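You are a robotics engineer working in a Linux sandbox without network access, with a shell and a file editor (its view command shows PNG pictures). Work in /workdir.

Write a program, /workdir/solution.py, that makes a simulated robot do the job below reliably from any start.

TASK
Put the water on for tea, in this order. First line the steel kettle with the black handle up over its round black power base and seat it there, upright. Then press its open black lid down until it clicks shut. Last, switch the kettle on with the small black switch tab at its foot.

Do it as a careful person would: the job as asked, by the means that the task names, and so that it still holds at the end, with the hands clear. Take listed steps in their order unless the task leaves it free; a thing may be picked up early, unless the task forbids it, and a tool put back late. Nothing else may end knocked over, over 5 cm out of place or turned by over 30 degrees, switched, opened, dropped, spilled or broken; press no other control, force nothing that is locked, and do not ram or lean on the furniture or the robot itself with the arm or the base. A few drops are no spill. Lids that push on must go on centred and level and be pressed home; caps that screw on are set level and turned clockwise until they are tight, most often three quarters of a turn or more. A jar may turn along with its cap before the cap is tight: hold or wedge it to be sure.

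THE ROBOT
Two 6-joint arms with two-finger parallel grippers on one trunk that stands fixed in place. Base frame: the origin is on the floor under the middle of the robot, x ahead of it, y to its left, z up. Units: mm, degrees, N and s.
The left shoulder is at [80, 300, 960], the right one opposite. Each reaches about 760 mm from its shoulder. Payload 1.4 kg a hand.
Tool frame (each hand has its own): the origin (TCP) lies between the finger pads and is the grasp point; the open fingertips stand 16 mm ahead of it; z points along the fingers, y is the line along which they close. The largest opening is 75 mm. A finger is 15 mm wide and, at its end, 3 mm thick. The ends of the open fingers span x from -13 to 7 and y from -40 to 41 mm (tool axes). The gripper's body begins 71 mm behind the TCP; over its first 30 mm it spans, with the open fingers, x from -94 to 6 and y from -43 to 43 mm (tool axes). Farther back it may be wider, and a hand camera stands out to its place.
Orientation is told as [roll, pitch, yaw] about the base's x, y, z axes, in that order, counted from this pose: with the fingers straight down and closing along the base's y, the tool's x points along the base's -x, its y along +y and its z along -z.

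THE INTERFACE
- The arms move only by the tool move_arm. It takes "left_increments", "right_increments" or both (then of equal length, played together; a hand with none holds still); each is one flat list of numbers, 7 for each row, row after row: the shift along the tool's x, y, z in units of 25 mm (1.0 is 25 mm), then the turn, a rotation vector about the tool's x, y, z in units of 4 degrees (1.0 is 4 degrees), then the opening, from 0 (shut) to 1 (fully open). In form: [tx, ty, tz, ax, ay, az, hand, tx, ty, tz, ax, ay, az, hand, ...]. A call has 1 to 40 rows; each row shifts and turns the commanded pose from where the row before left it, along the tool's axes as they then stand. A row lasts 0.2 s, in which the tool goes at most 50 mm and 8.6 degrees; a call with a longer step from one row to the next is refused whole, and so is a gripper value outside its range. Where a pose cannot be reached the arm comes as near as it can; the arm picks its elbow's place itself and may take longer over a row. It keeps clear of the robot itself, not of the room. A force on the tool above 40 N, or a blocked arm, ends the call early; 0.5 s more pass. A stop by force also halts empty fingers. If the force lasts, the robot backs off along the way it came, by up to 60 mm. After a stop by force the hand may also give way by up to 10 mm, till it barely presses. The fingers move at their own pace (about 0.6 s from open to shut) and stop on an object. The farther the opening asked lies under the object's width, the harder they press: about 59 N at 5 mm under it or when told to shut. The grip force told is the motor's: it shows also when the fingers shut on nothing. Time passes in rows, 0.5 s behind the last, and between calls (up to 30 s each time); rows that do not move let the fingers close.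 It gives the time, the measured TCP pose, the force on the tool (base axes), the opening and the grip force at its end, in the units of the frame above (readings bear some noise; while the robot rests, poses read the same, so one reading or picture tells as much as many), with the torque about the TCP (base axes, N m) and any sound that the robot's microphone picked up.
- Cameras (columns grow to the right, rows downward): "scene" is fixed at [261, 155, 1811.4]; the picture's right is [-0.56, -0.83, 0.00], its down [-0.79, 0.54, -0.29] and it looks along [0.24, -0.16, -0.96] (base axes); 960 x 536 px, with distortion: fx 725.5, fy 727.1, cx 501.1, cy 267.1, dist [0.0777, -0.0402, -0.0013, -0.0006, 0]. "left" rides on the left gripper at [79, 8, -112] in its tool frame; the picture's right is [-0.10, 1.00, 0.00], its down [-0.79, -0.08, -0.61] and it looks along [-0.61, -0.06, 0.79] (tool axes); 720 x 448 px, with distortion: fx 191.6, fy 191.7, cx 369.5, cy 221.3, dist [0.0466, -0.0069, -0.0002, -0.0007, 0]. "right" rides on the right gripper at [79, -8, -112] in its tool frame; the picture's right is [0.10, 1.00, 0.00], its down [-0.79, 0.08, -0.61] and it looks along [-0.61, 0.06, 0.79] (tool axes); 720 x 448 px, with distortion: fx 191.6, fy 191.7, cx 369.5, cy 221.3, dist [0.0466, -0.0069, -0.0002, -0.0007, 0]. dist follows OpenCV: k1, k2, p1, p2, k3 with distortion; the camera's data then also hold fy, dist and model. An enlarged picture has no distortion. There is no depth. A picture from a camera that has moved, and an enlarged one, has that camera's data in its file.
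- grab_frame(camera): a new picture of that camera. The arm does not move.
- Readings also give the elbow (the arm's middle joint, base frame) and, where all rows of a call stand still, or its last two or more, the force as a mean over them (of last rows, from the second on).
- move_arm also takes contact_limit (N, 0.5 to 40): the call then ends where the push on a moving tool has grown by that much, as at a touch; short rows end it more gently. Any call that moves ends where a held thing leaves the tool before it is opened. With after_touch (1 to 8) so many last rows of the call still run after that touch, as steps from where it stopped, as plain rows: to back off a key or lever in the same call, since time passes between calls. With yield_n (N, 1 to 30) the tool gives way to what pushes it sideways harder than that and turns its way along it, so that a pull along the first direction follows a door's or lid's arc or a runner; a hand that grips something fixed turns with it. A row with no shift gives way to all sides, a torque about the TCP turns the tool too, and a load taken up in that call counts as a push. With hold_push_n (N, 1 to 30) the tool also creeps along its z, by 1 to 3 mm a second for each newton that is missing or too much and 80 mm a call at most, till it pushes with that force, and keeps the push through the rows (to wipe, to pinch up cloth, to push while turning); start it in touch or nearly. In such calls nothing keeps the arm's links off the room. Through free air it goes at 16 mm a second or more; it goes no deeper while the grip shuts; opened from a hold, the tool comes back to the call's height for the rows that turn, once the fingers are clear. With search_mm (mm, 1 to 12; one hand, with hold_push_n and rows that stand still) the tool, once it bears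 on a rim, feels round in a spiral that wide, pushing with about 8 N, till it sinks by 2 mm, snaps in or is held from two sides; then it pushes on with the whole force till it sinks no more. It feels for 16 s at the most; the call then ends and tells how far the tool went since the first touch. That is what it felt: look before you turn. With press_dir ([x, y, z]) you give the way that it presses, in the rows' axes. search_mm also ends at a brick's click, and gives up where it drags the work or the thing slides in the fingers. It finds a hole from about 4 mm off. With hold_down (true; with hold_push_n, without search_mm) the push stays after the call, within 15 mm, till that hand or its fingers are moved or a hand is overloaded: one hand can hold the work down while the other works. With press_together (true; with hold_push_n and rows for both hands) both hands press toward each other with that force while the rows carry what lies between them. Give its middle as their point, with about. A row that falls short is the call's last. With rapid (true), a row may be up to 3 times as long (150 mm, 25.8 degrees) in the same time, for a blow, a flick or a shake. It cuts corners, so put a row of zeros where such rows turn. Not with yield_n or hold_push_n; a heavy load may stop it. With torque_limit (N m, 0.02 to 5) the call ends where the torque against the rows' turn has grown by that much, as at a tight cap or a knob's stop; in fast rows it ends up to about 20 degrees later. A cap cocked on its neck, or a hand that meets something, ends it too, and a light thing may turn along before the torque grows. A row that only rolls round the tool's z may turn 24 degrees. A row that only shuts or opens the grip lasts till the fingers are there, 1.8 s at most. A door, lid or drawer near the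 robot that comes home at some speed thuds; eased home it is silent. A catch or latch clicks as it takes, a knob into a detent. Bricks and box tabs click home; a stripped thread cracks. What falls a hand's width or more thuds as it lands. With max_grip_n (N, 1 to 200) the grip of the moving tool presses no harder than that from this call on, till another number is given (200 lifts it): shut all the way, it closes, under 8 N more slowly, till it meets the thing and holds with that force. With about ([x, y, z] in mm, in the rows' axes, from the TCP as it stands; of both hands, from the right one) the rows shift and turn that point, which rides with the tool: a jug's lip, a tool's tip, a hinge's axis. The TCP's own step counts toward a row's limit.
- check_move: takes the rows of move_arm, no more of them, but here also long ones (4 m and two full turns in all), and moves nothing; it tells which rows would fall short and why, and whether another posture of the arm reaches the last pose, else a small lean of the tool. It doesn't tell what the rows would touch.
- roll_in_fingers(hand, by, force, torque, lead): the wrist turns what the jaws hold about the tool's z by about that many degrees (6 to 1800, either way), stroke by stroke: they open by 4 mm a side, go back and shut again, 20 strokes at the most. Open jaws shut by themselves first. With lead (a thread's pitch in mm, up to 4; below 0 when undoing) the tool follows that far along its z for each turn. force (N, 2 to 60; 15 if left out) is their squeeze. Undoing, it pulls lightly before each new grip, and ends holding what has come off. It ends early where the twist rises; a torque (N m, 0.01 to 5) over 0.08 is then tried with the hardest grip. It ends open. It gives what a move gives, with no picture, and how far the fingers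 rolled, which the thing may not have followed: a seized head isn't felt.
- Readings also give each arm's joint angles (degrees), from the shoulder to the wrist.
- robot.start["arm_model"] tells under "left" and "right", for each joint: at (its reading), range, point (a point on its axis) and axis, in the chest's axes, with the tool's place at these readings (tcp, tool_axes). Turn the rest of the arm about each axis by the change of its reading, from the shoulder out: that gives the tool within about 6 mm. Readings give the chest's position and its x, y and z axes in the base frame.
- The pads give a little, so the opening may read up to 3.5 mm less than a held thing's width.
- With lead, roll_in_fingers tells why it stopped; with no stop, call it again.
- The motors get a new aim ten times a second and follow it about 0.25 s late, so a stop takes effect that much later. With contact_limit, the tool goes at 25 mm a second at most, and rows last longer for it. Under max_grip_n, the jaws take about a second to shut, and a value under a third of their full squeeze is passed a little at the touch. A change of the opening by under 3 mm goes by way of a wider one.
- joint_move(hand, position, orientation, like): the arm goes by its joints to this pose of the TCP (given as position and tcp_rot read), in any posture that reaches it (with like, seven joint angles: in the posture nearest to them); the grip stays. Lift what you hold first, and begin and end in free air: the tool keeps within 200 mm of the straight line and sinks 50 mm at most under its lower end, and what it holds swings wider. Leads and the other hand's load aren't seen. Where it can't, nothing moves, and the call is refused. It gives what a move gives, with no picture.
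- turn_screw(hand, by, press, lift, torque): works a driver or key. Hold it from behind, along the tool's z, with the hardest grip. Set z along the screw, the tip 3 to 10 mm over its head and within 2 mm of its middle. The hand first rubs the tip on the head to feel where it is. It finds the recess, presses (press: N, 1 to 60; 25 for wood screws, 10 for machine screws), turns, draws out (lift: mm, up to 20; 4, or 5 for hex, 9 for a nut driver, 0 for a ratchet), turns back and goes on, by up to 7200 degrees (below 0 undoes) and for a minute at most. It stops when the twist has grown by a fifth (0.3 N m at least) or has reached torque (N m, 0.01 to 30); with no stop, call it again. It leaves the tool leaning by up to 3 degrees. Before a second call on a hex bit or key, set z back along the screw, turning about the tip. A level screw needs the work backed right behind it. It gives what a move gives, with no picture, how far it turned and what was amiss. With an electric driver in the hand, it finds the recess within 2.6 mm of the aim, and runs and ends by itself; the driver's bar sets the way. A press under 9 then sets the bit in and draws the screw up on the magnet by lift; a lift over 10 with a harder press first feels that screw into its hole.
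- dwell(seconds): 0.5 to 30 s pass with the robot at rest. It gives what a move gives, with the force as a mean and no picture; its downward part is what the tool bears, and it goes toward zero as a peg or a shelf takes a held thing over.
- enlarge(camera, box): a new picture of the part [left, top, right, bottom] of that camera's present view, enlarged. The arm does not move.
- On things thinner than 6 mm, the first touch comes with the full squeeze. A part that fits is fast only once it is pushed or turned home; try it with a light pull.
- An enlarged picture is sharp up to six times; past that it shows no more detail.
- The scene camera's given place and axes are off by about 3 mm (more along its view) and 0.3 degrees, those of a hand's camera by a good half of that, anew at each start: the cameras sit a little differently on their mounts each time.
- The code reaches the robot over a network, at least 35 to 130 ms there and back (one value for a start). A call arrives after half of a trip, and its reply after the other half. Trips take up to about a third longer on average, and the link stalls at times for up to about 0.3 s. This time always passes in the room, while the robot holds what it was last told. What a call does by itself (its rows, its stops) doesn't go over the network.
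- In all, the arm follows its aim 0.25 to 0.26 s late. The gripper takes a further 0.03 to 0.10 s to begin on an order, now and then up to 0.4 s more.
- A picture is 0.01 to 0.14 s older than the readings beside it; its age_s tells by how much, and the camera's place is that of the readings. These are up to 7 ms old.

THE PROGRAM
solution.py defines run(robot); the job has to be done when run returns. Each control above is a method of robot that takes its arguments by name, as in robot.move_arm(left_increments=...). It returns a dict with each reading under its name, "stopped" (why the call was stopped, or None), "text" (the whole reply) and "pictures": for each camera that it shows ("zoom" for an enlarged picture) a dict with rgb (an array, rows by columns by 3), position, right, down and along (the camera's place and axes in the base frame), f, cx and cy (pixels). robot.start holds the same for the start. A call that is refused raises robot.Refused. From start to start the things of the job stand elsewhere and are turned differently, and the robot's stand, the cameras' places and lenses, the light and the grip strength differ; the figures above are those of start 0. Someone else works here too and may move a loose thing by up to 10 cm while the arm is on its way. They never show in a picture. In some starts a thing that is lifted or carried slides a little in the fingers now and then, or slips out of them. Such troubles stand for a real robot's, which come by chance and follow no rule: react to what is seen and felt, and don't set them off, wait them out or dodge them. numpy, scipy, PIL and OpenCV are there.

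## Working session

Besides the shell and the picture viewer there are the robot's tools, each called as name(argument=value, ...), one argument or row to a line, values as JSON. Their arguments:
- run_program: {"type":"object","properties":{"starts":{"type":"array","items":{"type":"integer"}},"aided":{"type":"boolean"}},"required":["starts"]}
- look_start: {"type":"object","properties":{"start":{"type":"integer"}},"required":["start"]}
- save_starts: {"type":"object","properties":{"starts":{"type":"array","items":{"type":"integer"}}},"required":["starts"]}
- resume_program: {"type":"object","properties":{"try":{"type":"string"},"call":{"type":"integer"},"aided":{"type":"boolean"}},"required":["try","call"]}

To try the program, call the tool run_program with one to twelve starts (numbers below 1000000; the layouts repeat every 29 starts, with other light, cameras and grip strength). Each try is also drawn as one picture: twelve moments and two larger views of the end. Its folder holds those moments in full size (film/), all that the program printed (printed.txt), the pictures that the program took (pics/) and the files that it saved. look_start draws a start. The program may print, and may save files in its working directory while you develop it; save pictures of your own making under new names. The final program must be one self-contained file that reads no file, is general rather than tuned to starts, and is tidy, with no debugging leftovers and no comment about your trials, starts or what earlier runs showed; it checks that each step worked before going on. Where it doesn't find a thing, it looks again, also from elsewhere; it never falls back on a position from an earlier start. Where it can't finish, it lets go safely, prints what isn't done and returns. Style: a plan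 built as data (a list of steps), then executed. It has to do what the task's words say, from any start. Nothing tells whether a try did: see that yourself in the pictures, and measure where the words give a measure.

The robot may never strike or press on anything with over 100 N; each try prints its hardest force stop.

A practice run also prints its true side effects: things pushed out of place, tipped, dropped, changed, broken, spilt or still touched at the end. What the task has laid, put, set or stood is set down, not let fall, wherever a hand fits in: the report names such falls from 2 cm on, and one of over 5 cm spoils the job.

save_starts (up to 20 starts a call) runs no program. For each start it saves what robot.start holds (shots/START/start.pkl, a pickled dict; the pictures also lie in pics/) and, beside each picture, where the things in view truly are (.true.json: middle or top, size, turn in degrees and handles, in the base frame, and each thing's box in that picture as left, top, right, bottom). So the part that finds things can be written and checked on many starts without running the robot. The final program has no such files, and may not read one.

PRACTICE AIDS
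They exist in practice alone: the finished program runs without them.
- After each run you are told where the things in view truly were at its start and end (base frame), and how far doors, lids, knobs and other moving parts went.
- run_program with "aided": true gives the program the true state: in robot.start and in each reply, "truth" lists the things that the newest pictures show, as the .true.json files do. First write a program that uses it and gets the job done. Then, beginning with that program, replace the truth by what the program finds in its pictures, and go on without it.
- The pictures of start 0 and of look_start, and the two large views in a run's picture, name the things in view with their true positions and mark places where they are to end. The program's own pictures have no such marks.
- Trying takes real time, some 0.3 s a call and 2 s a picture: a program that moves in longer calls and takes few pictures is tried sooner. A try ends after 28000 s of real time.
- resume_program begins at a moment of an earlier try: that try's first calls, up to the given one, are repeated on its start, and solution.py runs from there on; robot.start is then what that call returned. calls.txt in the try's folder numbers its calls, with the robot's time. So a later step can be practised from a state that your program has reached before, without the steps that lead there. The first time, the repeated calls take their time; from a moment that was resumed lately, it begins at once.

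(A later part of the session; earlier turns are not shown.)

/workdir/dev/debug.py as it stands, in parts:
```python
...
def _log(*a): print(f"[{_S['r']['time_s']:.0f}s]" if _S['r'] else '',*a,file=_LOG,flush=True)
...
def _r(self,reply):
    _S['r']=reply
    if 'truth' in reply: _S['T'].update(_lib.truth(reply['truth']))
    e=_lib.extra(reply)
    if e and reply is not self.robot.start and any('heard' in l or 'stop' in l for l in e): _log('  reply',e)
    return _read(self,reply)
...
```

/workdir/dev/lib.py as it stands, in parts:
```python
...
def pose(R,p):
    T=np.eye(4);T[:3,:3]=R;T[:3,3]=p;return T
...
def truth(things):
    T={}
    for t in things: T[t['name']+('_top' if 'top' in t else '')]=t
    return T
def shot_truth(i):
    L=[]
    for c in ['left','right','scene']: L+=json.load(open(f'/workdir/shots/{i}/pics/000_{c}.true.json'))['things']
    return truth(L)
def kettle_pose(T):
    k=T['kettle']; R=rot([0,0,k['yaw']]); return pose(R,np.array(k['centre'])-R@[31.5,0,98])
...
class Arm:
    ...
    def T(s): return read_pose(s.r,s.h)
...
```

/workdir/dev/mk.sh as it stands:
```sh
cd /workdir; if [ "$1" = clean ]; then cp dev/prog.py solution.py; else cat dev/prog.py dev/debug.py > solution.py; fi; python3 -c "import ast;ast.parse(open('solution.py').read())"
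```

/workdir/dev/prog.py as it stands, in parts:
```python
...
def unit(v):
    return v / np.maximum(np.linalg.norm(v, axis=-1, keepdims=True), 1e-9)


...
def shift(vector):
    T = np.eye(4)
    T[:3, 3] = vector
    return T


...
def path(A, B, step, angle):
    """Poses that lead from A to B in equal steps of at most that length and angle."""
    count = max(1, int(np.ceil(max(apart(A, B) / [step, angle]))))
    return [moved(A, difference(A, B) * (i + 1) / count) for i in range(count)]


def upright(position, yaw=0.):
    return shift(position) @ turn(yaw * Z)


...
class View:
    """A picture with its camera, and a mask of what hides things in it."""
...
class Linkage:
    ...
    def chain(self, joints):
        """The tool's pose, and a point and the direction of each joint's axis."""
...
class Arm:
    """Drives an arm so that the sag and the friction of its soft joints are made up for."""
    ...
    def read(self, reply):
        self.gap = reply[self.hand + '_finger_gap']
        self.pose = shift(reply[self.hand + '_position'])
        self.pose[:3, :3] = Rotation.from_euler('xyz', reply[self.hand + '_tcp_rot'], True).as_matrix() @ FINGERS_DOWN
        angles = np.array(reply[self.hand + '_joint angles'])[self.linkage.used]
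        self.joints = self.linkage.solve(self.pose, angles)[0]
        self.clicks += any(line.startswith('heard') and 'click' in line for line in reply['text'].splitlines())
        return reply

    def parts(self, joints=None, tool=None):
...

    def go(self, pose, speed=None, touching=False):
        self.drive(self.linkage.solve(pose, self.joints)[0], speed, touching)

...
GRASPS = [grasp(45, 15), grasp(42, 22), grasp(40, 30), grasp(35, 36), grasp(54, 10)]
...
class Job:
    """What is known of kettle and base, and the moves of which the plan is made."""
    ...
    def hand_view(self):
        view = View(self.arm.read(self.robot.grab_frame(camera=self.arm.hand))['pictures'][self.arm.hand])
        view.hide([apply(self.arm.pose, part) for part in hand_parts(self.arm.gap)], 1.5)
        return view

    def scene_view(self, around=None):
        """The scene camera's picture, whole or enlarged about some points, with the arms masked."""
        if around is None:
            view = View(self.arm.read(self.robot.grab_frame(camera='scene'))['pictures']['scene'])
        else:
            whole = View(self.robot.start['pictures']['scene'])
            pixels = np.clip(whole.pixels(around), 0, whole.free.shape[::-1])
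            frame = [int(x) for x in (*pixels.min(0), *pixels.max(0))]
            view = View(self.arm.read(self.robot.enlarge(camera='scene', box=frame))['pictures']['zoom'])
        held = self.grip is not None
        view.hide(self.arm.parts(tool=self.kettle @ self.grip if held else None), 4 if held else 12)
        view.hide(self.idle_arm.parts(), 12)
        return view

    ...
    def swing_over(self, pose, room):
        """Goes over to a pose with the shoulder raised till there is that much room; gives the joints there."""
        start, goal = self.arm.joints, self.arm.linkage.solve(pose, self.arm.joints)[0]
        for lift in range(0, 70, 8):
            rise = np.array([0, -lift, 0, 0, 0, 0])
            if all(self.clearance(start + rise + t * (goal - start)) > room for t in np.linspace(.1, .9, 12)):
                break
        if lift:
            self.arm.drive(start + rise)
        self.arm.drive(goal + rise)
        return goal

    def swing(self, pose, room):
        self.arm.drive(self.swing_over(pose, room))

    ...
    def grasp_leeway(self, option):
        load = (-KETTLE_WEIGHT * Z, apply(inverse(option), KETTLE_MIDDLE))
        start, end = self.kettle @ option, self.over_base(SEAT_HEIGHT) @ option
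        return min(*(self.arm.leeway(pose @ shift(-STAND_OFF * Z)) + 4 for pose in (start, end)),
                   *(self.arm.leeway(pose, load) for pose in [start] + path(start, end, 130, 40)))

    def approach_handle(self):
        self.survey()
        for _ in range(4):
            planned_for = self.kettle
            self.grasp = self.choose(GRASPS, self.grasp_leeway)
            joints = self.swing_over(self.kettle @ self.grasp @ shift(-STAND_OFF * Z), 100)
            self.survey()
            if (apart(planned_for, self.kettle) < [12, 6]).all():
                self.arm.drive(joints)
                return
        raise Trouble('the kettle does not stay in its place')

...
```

run_program(
  starts=[1],
  aided=true,
)

```text
start 1: the program crashed; ended at 0 s after 1 calls; force stops 0; side effects: none; picture: runs/019_start1/film.png
truly, at the start (base frame, mm): kettle middle [494.0, -86.0, 858.0], turned -135.0 degrees; kettle base top [718.0, 118.0, 777.0], turned 172.0 degrees; kettle lid middle [479.0, -102.0, 1016.0], turned to 81.8 degrees (shut 0.0, open 82.0); kettle switch middle [409.0, -35.0, 782.0], turned to 0.0 degrees (shut 0.0, open 14.0); gym card middle [612.0, -216.0, 761.0], turned -130.0 degrees; library card middle [665.0, -269.0, 761.0], turned -135.0 degrees; kettle base middle [718.0, 118.0, 771.0], turned -98.0 degrees; old drive middle [799.0, -389.0, 765.0], turned -50.0 degrees
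truly, at the end (base frame, mm): kettle middle [494.0, -86.0, 858.0], turned -135.0 degrees; kettle base top [718.0, 118.0, 777.0], turned 172.0 degrees; kettle lid middle [479.0, -102.0, 1016.0], turned to 81.8 degrees (shut 0.0, open 82.0); kettle switch middle [409.0, -35.0, 782.0], turned to 0.0 degrees (shut 0.0, open 14.0); gym card middle [612.0, -216.0, 761.0], turned -130.0 degrees; library card middle [665.0, -269.0, 761.0], turned -135.0 degrees; kettle base middle [718.0, 118.0, 771.0], turned -98.0 degrees; old drive middle [799.0, -389.0, 765.0], turned -50.0 degrees
truly, parts that move: kettle lid turns from 0 (shut) to 82 (open) degrees: 81.8 at the start, 81.8 to 81.8 on the way, 81.8 at the end; kettle switch turns from 0 (shut) to 14 (open) degrees: 0 at the start, 0 to 0 on the way, 0 at the end
Traceback (most recent call last):
  File "solution.py", line 962, in run
    if not carry_out(job, step):
           ~~~~~~~~~^^^^^^^^^^^
  File "solution.py", line 946, in carry_out
    move(job)
    ~~~~^^^^^
  File "solution.py", line 1007, in w
    try: r=f(j,*a,**k)
           ~^^^^^^^^^^
  File "solution.py", line 749, in approach_handle
    self.survey()
    ~~~~~~~~~~~^^
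  File "solution.py", line 1007, in w
    try: r=f(j,*a,**k)
           ~^^^^^^^^^^
  File "solution.py", line 618, in survey
    view = self.scene_view() if camera == 'scene' else self.hand_view()
           ~~~~~~~~~~~~~~~^^
  File "solution.py", line 578, in scene_view
    view = View(self.arm.read(self.robot.grab_frame(camera='scene'))['pictures']['scene'])
                ~~~~~~~~~~~~~^^^^^^^^^^^^^^^^^^^^^^^^^^^^^^^^^^^^^^^
  File "solution.py", line 982, in _r
    return _read(self,reply)
  File "solution.py", line 444, in read
    self.gap = reply[self.hand + '_finger_gap']
               ~~~~~^^^^^^^^^^^^^^^^^^^^^^^^^^^
KeyError: 'left_finger_gap'
```

```bash
cd /workdir; python3 - <<'E'
s=open('dev/prog.py').read()
s=s.replace("View(self.arm.read(self.robot.grab_frame(camera=self.arm.hand))['pictures'][self.arm.hand])","View(self.robot.grab_frame(camera=self.arm.hand)['pictures'][self.arm.hand])")
s=s.replace("View(self.arm.read(self.robot.grab_frame(camera='scene'))['pictures']['scene'])","View(self.robot.grab_frame(camera='scene')['pictures']['scene'])")
s=s.replace("View(self.arm.read(self.robot.enlarge(camera='scene', box=frame))['pictures']['zoom'])","View(self.robot.enlarge(camera='scene', box=frame)['pictures']['zoom'])")
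s=s.replace("""for line in reply['text'].splitlines())
        return reply
""","""for line in reply['text'].splitlines())
""")
open('dev/prog.py','w').write(s)
d=open('dev/debug.py').read()
d=d.replace("    if 'truth' in reply: _S['T'].update(_lib.truth(reply['truth']))\n","    if reply.get('truth'): _S['T'].update(_lib.truth(reply['truth']))\n")
d+='''
class _Proxy:
    def __init__(s,r): s._r=r
    def __getattr__(s,n):
        a=getattr(s._r,n)
        if n not in ('grab_frame','enlarge'): return a
        def f(**k):
            r=a(**k)
            if r.get('truth'): _S['T'].update(_lib.truth(r['truth']))
            return r
        return f
_run=run
def run(robot):
    t=time.time(); c=time.process_time()
    try: _run(_Proxy(robot))
    finally: _log('real',round(time.time()-t),'cpu',round(time.process_time()-c))
'''
open('dev/debug.py','w').write(d)
E
sh dev/mk.sh
```

```text
(no output)
```

run_program(
  starts=[1],
  aided=true,
)

```text
start 1: the program ran to its end; ended at 37 s after 25 calls; force stops 0; side effects: none; picture: runs/020_start1/film.png
truly, at the start (base frame, mm): kettle middle [494.0, -86.0, 858.0], turned -135.0 degrees; kettle base top [718.0, 118.0, 777.0], turned 172.0 degrees; kettle lid middle [479.0, -102.0, 1016.0], turned to 81.8 degrees (shut 0.0, open 82.0); kettle switch middle [409.0, -35.0, 782.0], turned to 0.0 degrees (shut 0.0, open 14.0); gym card middle [612.0, -216.0, 761.0], turned -130.0 degrees; library card middle [665.0, -269.0, 761.0], turned -135.0 degrees; kettle base middle [718.0, 118.0, 771.0], turned -98.0 degrees; old drive middle [799.0, -389.0, 765.0], turned -50.0 degrees
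truly, at the end (base frame, mm): kettle middle [494.0, -86.0, 858.0], turned -135.0 degrees; kettle base top [718.0, 118.0, 777.0], turned 172.0 degrees; kettle lid middle [479.0, -102.0, 1016.0], turned to 81.8 degrees (shut 0.0, open 82.0); kettle switch middle [409.0, -35.0, 782.0], turned to 0.0 degrees (shut 0.0, open 14.0); gym card middle [612.0, -216.0, 761.0], turned -130.0 degrees; library card middle [665.0, -269.0, 761.0], turned -135.0 degrees; old drive middle [799.0, -389.0, 765.0], turned -50.0 degrees
truly, parts that move: kettle lid turns from 0 (shut) to 82 (open) degrees: 81.8 at the start, 81.8 to 81.8 on the way, 81.8 at the end; kettle switch turns from 0 (shut) to 14 (open) degrees: 0 at the start, 0 to 0 on the way, 0 at the end
While trying to seat the kettle on its base: the arm cannot go there: it found no way there; nothing moved.
While trying to seat the kettle on its base: the arm cannot go there: it found no way there; nothing moved.
While trying to seat the kettle on its base: the arm cannot go there: it found no way there; nothing moved.
While trying to seat the kettle on its base: the arm cannot go there: it found no way there; nothing moved.
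While trying to seat the kettle on its base: the arm cannot go there: it found no way there; nothing moved.
While trying to seat the kettle on its base: the arm cannot go there: it found no way there; nothing moved.
Not done: seat the kettle on its base; press the lid shut; switch the kettle on.
```

```bash
cd /workdir; cat runs/020*/log.txt | head -20; cut -c1-330 runs/020*/calls.txt | head -12
```

```text
[0s] survey  K142/0.98 B56/0.62 | true h -0 tilt 0.1 off [-202.  -181.6] lid 82 | est h -0 tilt 0.1/0.0 off [-200.7 -180.6]
[15s] approach_handle TROUBLE the arm cannot go there: it found no way there; nothing moved  | true h -0 tilt 0.1 off [-202.  -181.6] lid 82 | est h -0 tilt 0.1/0.0 off [-200.7 -180.6]
[18s] let_go   | true h -0 tilt 0.1 off [-202.  -181.6] lid 82 | est h -0 tilt 0.1/0.0 off [-200.7 -180.6]
[18s] survey  B55/0.61 | true h -0 tilt 0.1 off [-202.  -181.6] lid 82 | est h -0 tilt 0.1/0.0 off [-200.7 -180.5]
[18s] approach_handle TROUBLE the arm cannot go there: it found no way there; nothing moved  | true h -0 tilt 0.1 off [-202.  -181.6] lid 82 | est h -0 tilt 0.1/0.0 off [-200.7 -180.5]
[22s] let_go   | true h -0 tilt 0.1 off [-202.  -181.6] lid 82 | est h -0 tilt 0.1/0.0 off [-200.7 -180.5]
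[22s] survey  B55/0.61 | true h -0 tilt 0.1 off [-202.  -181.6] lid 82 | est h 0 tilt 0.1/0.0 off [-200.7 -180.5]
[22s] approach_handle TROUBLE the arm cannot go there: it found no way there; nothing moved  | true h -0 tilt 0.1 off [-202.  -181.6] lid 82 | est h 0 tilt 0.1/0.0 off [-200.7 -180.5]
[25s] let_go   | true h -0 tilt 0.1 off [-202.  -181.6] lid 82 | est h 0 tilt 0.1/0.0 off [-200.7 -180.5]
[25s] survey  B56/0.62 | true h -0 tilt 0.1 off [-202.  -181.6] lid 82 | est h 0 tilt 0.1/0.0 off [-200.7 -180.5]
[25s] approach_handle TROUBLE the arm cannot go there: it found no way there; nothing moved  | true h -0 tilt 0.1 off [-202.  -181.6] lid 82 | est h 0 tilt 0.1/0.0 off [-200.7 -180.5]
[29s] let_go   | true h -0 tilt 0.1 off [-202.  -181.6] lid 82 | est h 0 tilt 0.1/0.0 off [-200.7 -180.5]
[29s] survey  B58/0.64 | true h -0 tilt 0.1 off [-202.  -181.6] lid 82 | est h 0 tilt 0.1/0.0 off [-200.7 -180.5]
[29s] approach_handle TROUBLE the arm cannot go there: it found no way there; nothing moved  | true h -0 tilt 0.1 off [-202.  -181.6] lid 82 | est h 0 tilt 0.1/0.0 off [-200.7 -180.5]
[33s] let_go   | true h -0 tilt 0.1 off [-202.  -181.6] lid 82 | est h 0 tilt 0.1/0.0 off [-200.7 -180.5]
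[33s] survey  B54/0.60 | true h -0 tilt 0.1 off [-202.  -181.6] lid 82 | est h 0 tilt 0.1/0.0 off [-200.7 -180.5]
[33s] approach_handle TROUBLE the arm cannot go there: it found no way there; nothing moved  | true h -0 tilt 0.1 off [-202.  -181.6] lid 82 | est h 0 tilt 0.1/0.0 off [-200.7 -180.5]
[37s] let_go   | true h -0 tilt 0.1 off [-202.  -181.6] lid 82 | est h 0 tilt 0.1/0.0 off [-200.7 -180.5]
[37s] real 52 cpu 21
1 0.1 s grab_frame
2 15.2 s joint_move
3 16.0 s joint_move
4 17.8 s move_arm
5 17.8 s grab_frame
6 20.0 s joint_move
7 21.6 s move_arm
8 21.6 s grab_frame
9 23.8 s joint_move
10 25.4 s move_arm
11 25.5 s grab_frame
12 27.7 s joint_move
```

View /workdir/runs/020_start1/film.png

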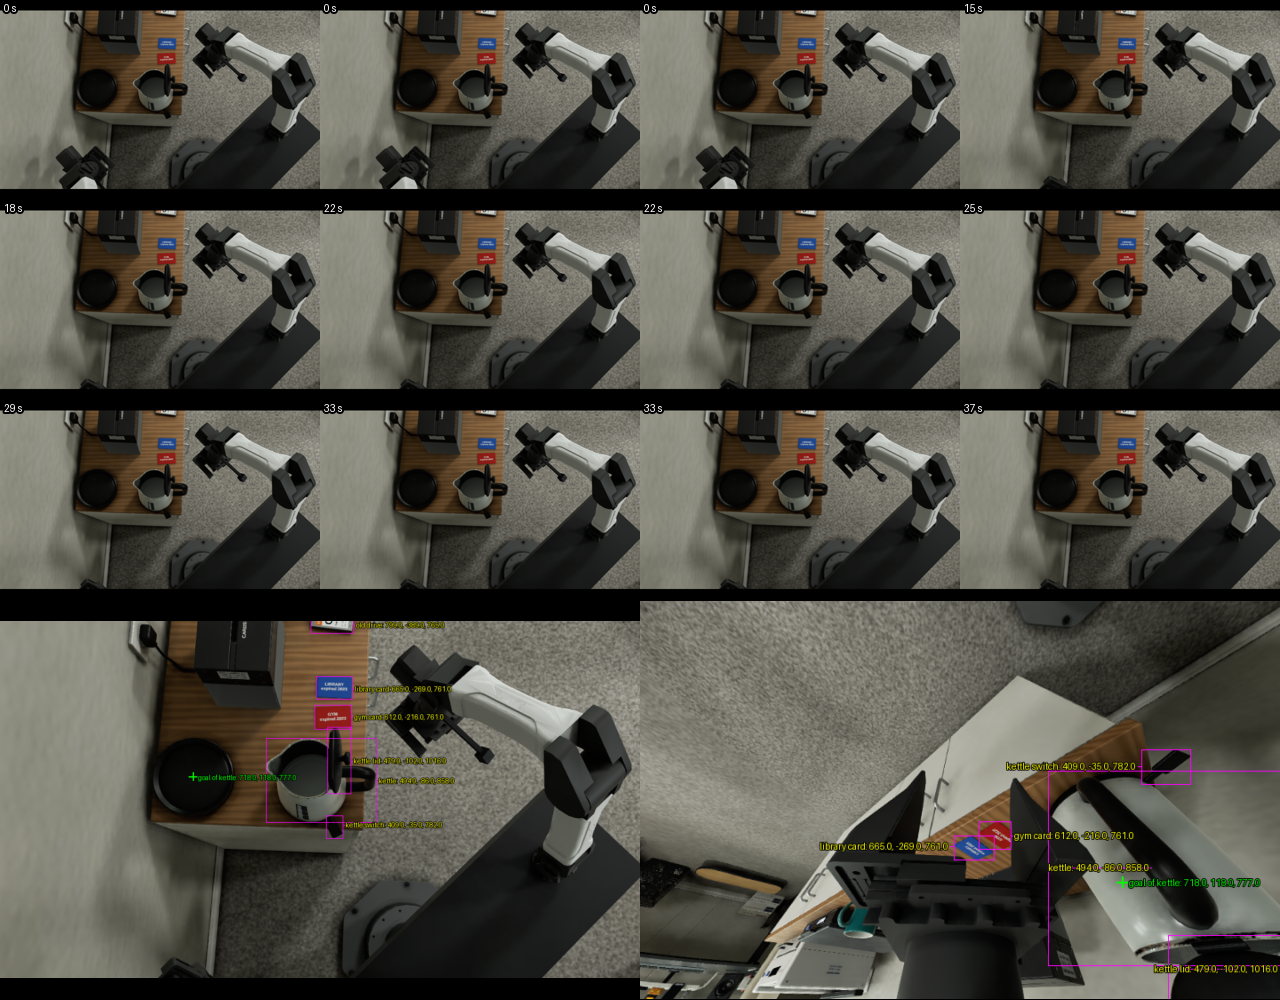

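```bash
cd /workdir; cat dev/t5.py | head -60; grep -n "def " dev/lib.py
```

```text
import sys,time; sys.path.insert(0,'/workdir/dev')
import lib,pickle
from prog import *
np.set_printoptions(precision=0,suppress=True,linewidth=160)
class R: Refused=RuntimeError
for i in range(20):
    r=R(); r.start=pickle.load(open(f'/workdir/shots/{i}/start.pkl','rb')); T=lib.shot_truth(i); j=Job(r); j.kettle=lib.kettle_pose(T); b=np.array(T['kettle base']['centre']); b[2]=760; j.base=upright(b)
    t=time.time(); rooms=np.array([j.grasp_leeway(g) for g in GRASPS]); g=GRASPS[np.argmax(np.minimum(rooms,12))]
    log=[]
    def drive(goal,*a,**k):
        w=min(92-(np.vstack(j.arm.parts(j.arm.joints+t*(goal-j.arm.joints)))[:,:2]-b[:2]).dot([.707,.707]).max() for t in np.linspace(0,1,15))
        c=min(j.clearance(j.arm.joints+t*(goal-j.arm.joints)) for t in np.linspace(0,1,15))
        log.append(f'{w:.0f}/{c:.0f}'); j.arm.joints=goal; j.arm.pose=j.arm.linkage.chain(goal)[0]
    j.arm.drive=drive
    j.swing(j.kettle@g@shift(-95*Z),100); log.append('|')
    j.kettle=j.near=j.over_base(16.5); j.arm.joints=j.arm.linkage.solve(j.kettle@g@shift(-95*Z),j.arm.joints)[0]; j.arm.gap=0
    a0=apply(lid_frame(82.),KNOB)+40*X; knob=apply(lid_frame(0.),KNOB)
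    lr=np.array([min(j.arm.leeway(j.near@fingertip(p,o)) for p in (a0,knob-20*X)) for o in LID_FINGERS]); f=LID_FINGERS[np.argmax(np.minimum(lr,12))]
    j.swing(j.near@fingertip(a0+40*X+15*Z,f),25); j.arm.go(j.near@fingertip(knob-8*X,f)); j.lid=0.; j.arm.go(j.near@fingertip(a0+20*Z,f)); log.append('|')
    tr=np.array([j.arm.leeway(j.near@TAB@fingertip(-12*Z,o)) for o in TAB_FINGERS]); f=TAB_FINGERS[np.argmax(np.minimum(tr,12))]
    j.swing(j.near@TAB@fingertip([55,0,95],f),30); j.arm.go(j.near@TAB@fingertip([3,0,-11],f))
    print(i,rooms,lr,tr,*log,round(time.time()-t,1))
6:def rot(v): return Rot.from_rotvec(np.asarray(v,float),degrees=True).as_matrix()
7:def rotvec(R): return Rot.from_matrix(R).as_rotvec(degrees=True)
8:def pose(R,p):
10:def inv(T): return pose(T[:3,:3].T,-T[:3,:3].T@T[:3,3])
11:def app(T,p): return np.asarray(p,float)@T[:3,:3].T+T[:3,3]
12:def read_pose(r,h): return pose(Rot.from_euler('xyz',r[h+'_tcp_rot'],degrees=True).as_matrix()@DOWN,r[h+'_position'])
13:def aim(heading,dip,roll=0):
17:    def __init__(s,start,h):
24:    def fk(s,q,full=False):
31:    def ik(s,T,q=None):
42:    def margin(s,q): return np.minimum(q-s.range[:,0],s.range[:,1]-q)
43:def truth(things):
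47:def shot_truth(i):
51:def kettle_pose(T):
53:def project(pic,P):
61:def load_pic(path):
64:    def __init__(s,robot,h):
67:    def T(s): return read_pose(s.r,s.h)
68:    def rows(s,A,B,step=30,turn=6,n=None):
76:    def send(s,rows,**kw):
81:    def go(s,B,step=30,turn=6,**kw): return s.send(s.rows(s.T,B,step,turn),**kw)
82:    def shift(s,d,step=30,**kw):
84:    def grip(s,o,n=5,**kw):
86:    def show(s,tag=''):
89:def kettle_pose6(T):
97:def kdesc(K):
102:    def __init__(s,robot,h):
104:    def cmd(s,B,step=30,turn=6,n=None,**kw):
107:    def q(s): return np.array(s.r[s.h+'_joint angles'])[s.kin.k]
108:    def brief(s,tag=''):
113:    def __init__(s,robot,h):
115:    def sag(s,q):
119:    def to(s,B,**kw):
123:    def trim(s,gain=0.8):
126:    def err(s): return np.r_[s.T[:3,3]-s.goal[:3,3],rotvec(s.T[:3,:3]@s.goal[:3,:3].T)]
127:def up(T,d):
129:def back(T,d): return T@pose(np.eye(3),[0,0,-d])
131:    def cmd(s,B,rows=False,**kw):
138:def between(A,B,t): return pose(A[:3,:3]@rot(t*rotvec(A[:3,:3].T@B[:3,:3])),A[:3,3]+t*(B[:3,3]-A[:3,3]))
139:def extra(r): return [l for l in r['text'].split('\n') if not l.startswith(('left','right','chest','time_s','stops so'))]
```

```bash
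cd /workdir; cat > dev/t6.py <<'E'
import sys,time; sys.path.insert(0,'/workdir/dev')
import lib,pickle
from prog import *
np.set_printoptions(precision=0,suppress=True,linewidth=160)
class R: Refused=RuntimeError
for i in range(20):
    r=R(); r.start=pickle.load(open(f'/workdir/shots/{i}/start.pkl','rb')); T=lib.shot_truth(i); j=Job(r); j.kettle=lib.kettle_pose(T); b=np.array(T['kettle base']['centre']); b[2]=760; j.base=upright(b)
    rooms=np.array([j.grasp_leeway(g) for g in GRASPS]); g=GRASPS[np.argmax(np.minimum(rooms,12))]
    log=[]
    def drive(goal,*a,**k):
        P=np.array([j.arm.linkage.chain(j.arm.joints+t*(goal-j.arm.joints))[0][:3,3] for t in np.linspace(0,1,30)])
        d=unit(P[-1]-P[0]); dev=np.linalg.norm((P-P[0])-np.outer((P-P[0])@d,d),axis=1).max()
        log.append(f'q{goal} p{P[-1]} dev {dev:.0f} sink {min(P[0,2],P[-1,2])-P[:,2].min():.0f};'); j.arm.joints=goal; j.arm.pose=j.arm.linkage.chain(goal)[0]
    j.arm.drive=drive
    j.swing(j.kettle@g@shift(-95*Z),100)
    print(i,*log)
print(j.arm.linkage.low,j.arm.linkage.high)
E
python3 dev/t6.py
```

```text
0 q[  0. -13.  93.  60.  90.  -0.] p[ 372.  300. 1106.] dev 20 sink 0; q[ 66. -15. 121. -32. 154. 102.] p[ 338.    7. 1260.] dev 95 sink 0; q[ 66.  25. 121. -32. 154. 102.] p[382. -91. 957.] dev 28 sink 0;
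1 q[ -0. -14.  92.  62.  90.  -0.] p[ 363.  300. 1110.] dev 19 sink 0; q[ 72. -10. 111. -20. 160. 109.] p[ 319.  -28. 1270.] dev 101 sink 0; q[ 72.  30. 111. -20. 160. 109.] p[ 354. -134.  957.] dev 29 sink 0;
2 q[-0. -5. 93. 60. 90. -0.] p[ 389.  301. 1064.] dev 13 sink 0; q[ 42. -26. 146. -47.  96.  75.] p[ 326.   25. 1191.] dev 93 sink 1; q[ 42.   6. 146. -47.  96.  75.] p[376. -21. 964.] dev 17 sink 0;
3 q[ -0. -13.  93.  60.  90.  -0.] p[ 371.  303. 1107.] dev 20 sink 0; q[ 42. -40. 151. -43. 122.  83.] p[ 333.  122. 1218.] dev 76 sink 0; q[ 42.  -0. 151. -43. 122.  83.] p[403.  57. 964.] dev 24 sink 0;
4 q[ -0. -13.  93.  61.  90.  -0.] p[ 369.  302. 1106.] dev 19 sink 0; q[ 52. -42. 153. -45. 114.  80.] p[ 281.   66. 1217.] dev 90 sink 0; q[ 52.  -2. 153. -45. 114.  80.] p[340.  -8. 964.] dev 24 sink 0;
5 q[  0. -14.  94.  60.  90.  -0.] p[ 371.  297. 1108.] dev 20 sink 0; q[ 51. -18. 131. -47. 138.  91.] p[ 376.   60. 1263.] dev 91 sink 0; q[ 51.  22. 131. -47. 138.  91.] p[445. -25. 957.] dev 29 sink 0;
6 q[ -0. -13.  93.  60.  90.  -0.] p[ 371.  302. 1107.] dev 20 sink 0; q[ 68. -14. 119. -28. 157. 105.] p[ 329.   -4. 1261.] dev 97 sink 0; q[ 68.  26. 119. -28. 157. 105.] p[ 369. -105.  957.] dev 28 sink 0;
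7 q[-0. -5. 93. 60. 90. -0.] p[ 387.  302. 1065.] dev 13 sink 0; q[ 13.  -0. 110. -22.  22.  52.] p[ 389.   55. 1179.] dev 78 sink 0; q[ 13.  32. 110. -22.  22.  52.] p[450.  41. 957.] dev 16 sink 0;
8 q[-0. -5. 93. 60. 90. -0.] p[ 389.  303. 1065.] dev 13 sink 0; q[ 63.   1. 109. -29. 152. 100.] p[ 381.  -55. 1232.] dev 104 sink 0; q[ 63.  33. 109. -29. 152. 100.] p[ 415. -124.  957.] dev 20 sink 0;
9 q[ -0. -13.  93.  62.  90.  -0.] p[ 365.  302. 1107.] dev 19 sink 0; q[ 61. -17. 126. -33. 154. 102.] p[ 352.   39. 1250.] dev 91 sink 0; q[ 61.  23. 126. -33. 154. 102.] p[402. -53. 957.] dev 27 sink 0;
10 q[-0. -5. 93. 60. 90. -0.] p[ 389.  301. 1065.] dev 13 sink 0; q[ 24. -27. 147. -46.  73.  69.] p[ 350.   73. 1176.] dev 82 sink 1; q[ 24.   5. 147. -46.  73.  69.] p[407.  47. 964.] dev 16 sink 0;
11 q[  0. -13.  93.  60.  90.  -0.] p[ 371.  300. 1107.] dev 20 sink 0; q[ 72. -10. 112. -20. 160. 109.] p[ 318.  -26. 1268.] dev 99 sink 0; q[ 72.  30. 112. -20. 160. 109.] p[ 353. -132.  957.] dev 29 sink 0;
12 q[ -0. -13.  93.  60.  90.  -0.] p[ 371.  301. 1106.] dev 20 sink 0; q[ 56. -41. 150. -38. 137.  89.] p[ 309.   97. 1207.] dev 77 sink 0; q[ 56.  -1. 150. -38. 137.  89.] p[361.  22. 964.] dev 23 sink 0;
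13 q[-0. -5. 93. 60. 90. -0.] p[ 390.  301. 1066.] dev 13 sink 0; q[ 64.  -1. 112. -30. 153. 101.] p[ 374.  -48. 1226.] dev 103 sink 0; q[ 64.  31. 112. -30. 153. 101.] p[ 407. -116.  957.] dev 20 sink 0;
14 q[ 0. -5. 93. 59. 90. -0.] p[ 390.  301. 1064.] dev 13 sink 0; q[ 70.   1. 106. -19. 159. 108.] p[ 344.  -78. 1226.] dev 107 sink 0; q[ 70.  33. 106. -19. 159. 108.] p[ 369. -149.  957.] dev 20 sink 0;
15 q[-0. -5. 93. 60. 90. -0.] p[ 390.  303. 1066.] dev 13 sink 0; q[-2. -6. 97. 33. 22. -5.] p[ 394.  159. 1167.] dev 32 sink 0; q[-2. 26. 97. 33. 22. -5.] p[456. 161. 972.] dev 14 sink 0;
16 q[ 0. -5. 93. 60. 90. -0.] p[ 389.  300. 1064.] dev 13 sink 0; q[ 48. -17. 142. -56. 115.  84.] p[ 354.   15. 1200.] dev 105 sink 2; q[ 48.  15. 142. -56. 115.  84.] p[399. -36. 957.] dev 18 sink 0;
17 q[ 0. -5. 93. 60. 90. -0.] p[ 387.  301. 1066.] dev 13 sink 0; q[ 64.  -1. 113. -30. 153. 101.] p[ 373.  -47. 1225.] dev 103 sink 0; q[ 64.  31. 113. -30. 153. 101.] p[ 406. -115.  957.] dev 20 sink 0;
18 q[-0.  3. 93. 60. 90. -0.] p[ 399.  302. 1021.] dev 7 sink 0; q[ 8.  9. 88. 28. 22.  9.] p[ 431.   91. 1139.] dev 41 sink 0; q[ 8. 33. 88. 28. 22.  9.] p[471.  86. 971.] dev 9 sink 0;
19 q[ 0. -5. 93. 59. 90. -0.] p[ 391.  299. 1065.] dev 13 sink 0; q[  8. -13. 131. -35.  25.  56.] p[ 352.   90. 1144.] dev 82 sink 1; q[  8.  19. 131. -35.  25.  56.] p[404.  83. 957.] dev 14 sink 0;
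[-148.  -88.    2.  -88.    2. -118.] [173. 118. 175.  88. 178. 118.]
```

```bash
cd /workdir; cat dev/prog.py > solution.py; cat >> solution.py <<'E'

def run(robot):
    np.set_printoptions(precision=0,suppress=True)
    a=Arm(robot,'left')
    def t(q):
        q=np.array(q,float)
        try: t0=0; a.drive(q); print(q,'ok',a.joints,a.pose[:3,3])
        except Trouble as e: print(q,e)
    q0=np.array([0,-14,92,62,90,0.]); q1=np.array([72,-10,111,-20,160,109.])
    t(q0)
    for f in (1,.25,.5,.75,.9,1): t(q0+f*(q1-q0))
    for j in (10,30): t([72,j,111,-20,160,109.])
E
```

```text
(no output)
```

run_program(
  starts=[1],
  aided=true,
)

```text
start 1: the program ran to its end; ended at 8 s after 9 calls; force stops 0; side effects: none; picture: runs/021_start1/film.png
truly, at the start (base frame, mm): kettle middle [494.0, -86.0, 858.0], turned -135.0 degrees; kettle base top [718.0, 118.0, 777.0], turned 172.0 degrees; kettle lid middle [479.0, -102.0, 1016.0], turned to 81.8 degrees (shut 0.0, open 82.0); kettle switch middle [409.0, -35.0, 782.0], turned to 0.0 degrees (shut 0.0, open 14.0); gym card middle [612.0, -216.0, 761.0], turned -130.0 degrees; library card middle [665.0, -269.0, 761.0], turned -135.0 degrees; kettle base middle [718.0, 118.0, 771.0], turned -98.0 degrees; old drive middle [799.0, -389.0, 765.0], turned -50.0 degrees
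truly, at the end (base frame, mm): kettle middle [494.0, -86.0, 858.0], turned -135.0 degrees; kettle base top [718.0, 118.0, 777.0], turned 172.0 degrees; kettle lid middle [479.0, -102.0, 1016.0], turned to 81.8 degrees (shut 0.0, open 82.0); kettle switch middle [409.0, -35.0, 782.0], turned to 0.0 degrees (shut 0.0, open 14.0); gym card middle [612.0, -216.0, 761.0], turned -130.0 degrees; library card middle [665.0, -269.0, 761.0], turned -135.0 degrees; old drive middle [799.0, -389.0, 765.0], turned -50.0 degrees
truly, parts that move: kettle lid turns from 0 (shut) to 82 (open) degrees: 81.8 at the start, 81.8 to 81.8 on the way, 81.8 at the end; kettle switch turns from 0 (shut) to 14 (open) degrees: 0 at the start, 0 to 0 on the way, 0 at the end
[  0. -14.  92.  62.  90.   0.] ok [ -0. -15.  92.  61.  90.   0.] [ 366.  301. 1118.]
[ 72. -10. 111. -20. 160. 109.] the arm cannot go there: it found no way there; nothing moved
[ 18. -13.  97.  42. 108.  27.] ok [ 18. -12.  97.  42. 107.  27.] [ 420.  214. 1127.]
[ 36. -12. 102.  21. 125.  54.] ok [ 36. -12. 101.  22. 125.  55.] [ 435.  107. 1174.]
[ 54. -11. 106.   0. 142.  82.] ok [ 54. -11. 107.   0. 142.  82.] [ 396.   16. 1227.]
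[ 65. -10. 109. -12. 153.  98.] ok [ 65. -11. 109. -11. 153.  99.] [ 351.  -16. 1258.]
[ 72. -10. 111. -20. 160. 109.] ok [ 72. -10. 111. -20. 160. 109.] [ 316.  -28. 1272.]
[ 72.  10. 111. -20. 160. 109.] ok [ 72.  11. 111. -21. 160. 108.] [ 341. -111. 1126.]
[ 72.  30. 111. -20. 160. 109.] ok [ 72.  30. 111. -20. 159. 109.] [ 353. -137.  960.]
```

```bash
cd /workdir; python3 - <<'E'
s=open('dev/prog.py').read()
s=s.replace('''    def go(self, pose, speed=None, touching=False):
''','''    def sweep(self, goal):
        """Goes a long way by the joints, in stages."""
        stages = int(abs(goal - self.joints).max() // 30) + 1
        for joints in np.linspace(self.joints, goal, stages + 1)[1:]:
            self.drive(joints)

    def go(self, pose, speed=None, touching=False):
''')
s=s.replace("self.arm.drive(start + rise)","self.arm.sweep(start + rise)").replace("self.arm.drive(goal + rise)","self.arm.sweep(goal + rise)").replace("self.arm.drive(self.swing_over(pose, room))","self.arm.sweep(self.swing_over(pose, room))").replace("self.arm.drive(joints)\n                return","self.arm.sweep(joints)\n                return")
open('dev/prog.py','w').write(s)
E
grep -n "arm.drive\|arm.sweep" dev/prog.py; sh dev/mk.sh
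```

```text
699:            self.arm.sweep(start + rise)
700:        self.arm.sweep(goal + rise)
704:        self.arm.sweep(self.swing_over(pose, room))
761:                self.arm.sweep(joints)
912:        self.arm.drive(self.arm.joints + [0, -15, 0, 0, 0, 0])
```

run_program(
  starts=[1],
  aided=true,
)

```text
start 1: the program ran to its end; ended at 146 s after 171 calls; force stops 0; side effects: none; picture: runs/022_start1/film.png
truly, at the start (base frame, mm): kettle middle [494.0, -86.0, 858.0], turned -135.0 degrees; kettle base top [718.0, 118.0, 777.0], turned 172.0 degrees; kettle lid middle [479.0, -102.0, 1016.0], turned to 81.8 degrees (shut 0.0, open 82.0); kettle switch middle [409.0, -35.0, 782.0], turned to 0.0 degrees (shut 0.0, open 14.0); gym card middle [612.0, -216.0, 761.0], turned -130.0 degrees; library card middle [665.0, -269.0, 761.0], turned -135.0 degrees; kettle base middle [718.0, 118.0, 771.0], turned -98.0 degrees; old drive middle [799.0, -389.0, 765.0], turned -50.0 degrees
truly, at the end (base frame, mm): kettle middle [689.0, 105.0, 874.0], turned -149.0 degrees; kettle lid middle [713.0, 119.0, 975.0], turned to -0.0 degrees (shut 0.0, open 82.0); kettle switch middle [618.0, 175.0, 798.0], turned to 0.0 degrees (shut 0.0, open 14.0); gym card middle [612.0, -216.0, 761.0], turned -130.0 degrees; library card middle [665.0, -269.0, 761.0], turned -135.0 degrees; kettle base middle [718.0, 118.0, 771.0], turned -98.0 degrees; card shredder middle [834.0, -156.0, 860.0], turned -45.0 degrees; card shredder plug middle [981.0, -9.0, 890.0], turned -45.0 degrees; card shredder cord middle [928.0, -70.0, 813.0]; old drive middle [799.0, -389.0, 765.0], turned -50.0 degrees
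truly, parts that move: kettle lid turns from 0 (shut) to 82 (open) degrees: 81.8 at the start, -0 to 82 on the way, -0 at the end; kettle switch turns from 0 (shut) to 14 (open) degrees: 0 at the start, 0 to 0 on the way, 0 at the end; card shredder power button slides from 0 (shut) to 2 (open) mm: -0 at the start, -0 to -0 on the way, -0 at the end
While trying to press the lid shut: the arm was stopped: stopped in row 3 (left hand): the arm was blocked (hand on something outside); the commanded pose is now the measured one.
While trying to press the lid shut: the arm was stopped: stopped in row 4 (left hand): the arm was blocked (hand on something outside); the commanded pose is now the measured one.
While trying to press the lid shut: the arm was stopped: stopped in row 4 (left hand): the arm was blocked (hand on something outside); the commanded pose is now the measured one.
Not done: press the lid shut; switch the kettle on.
```

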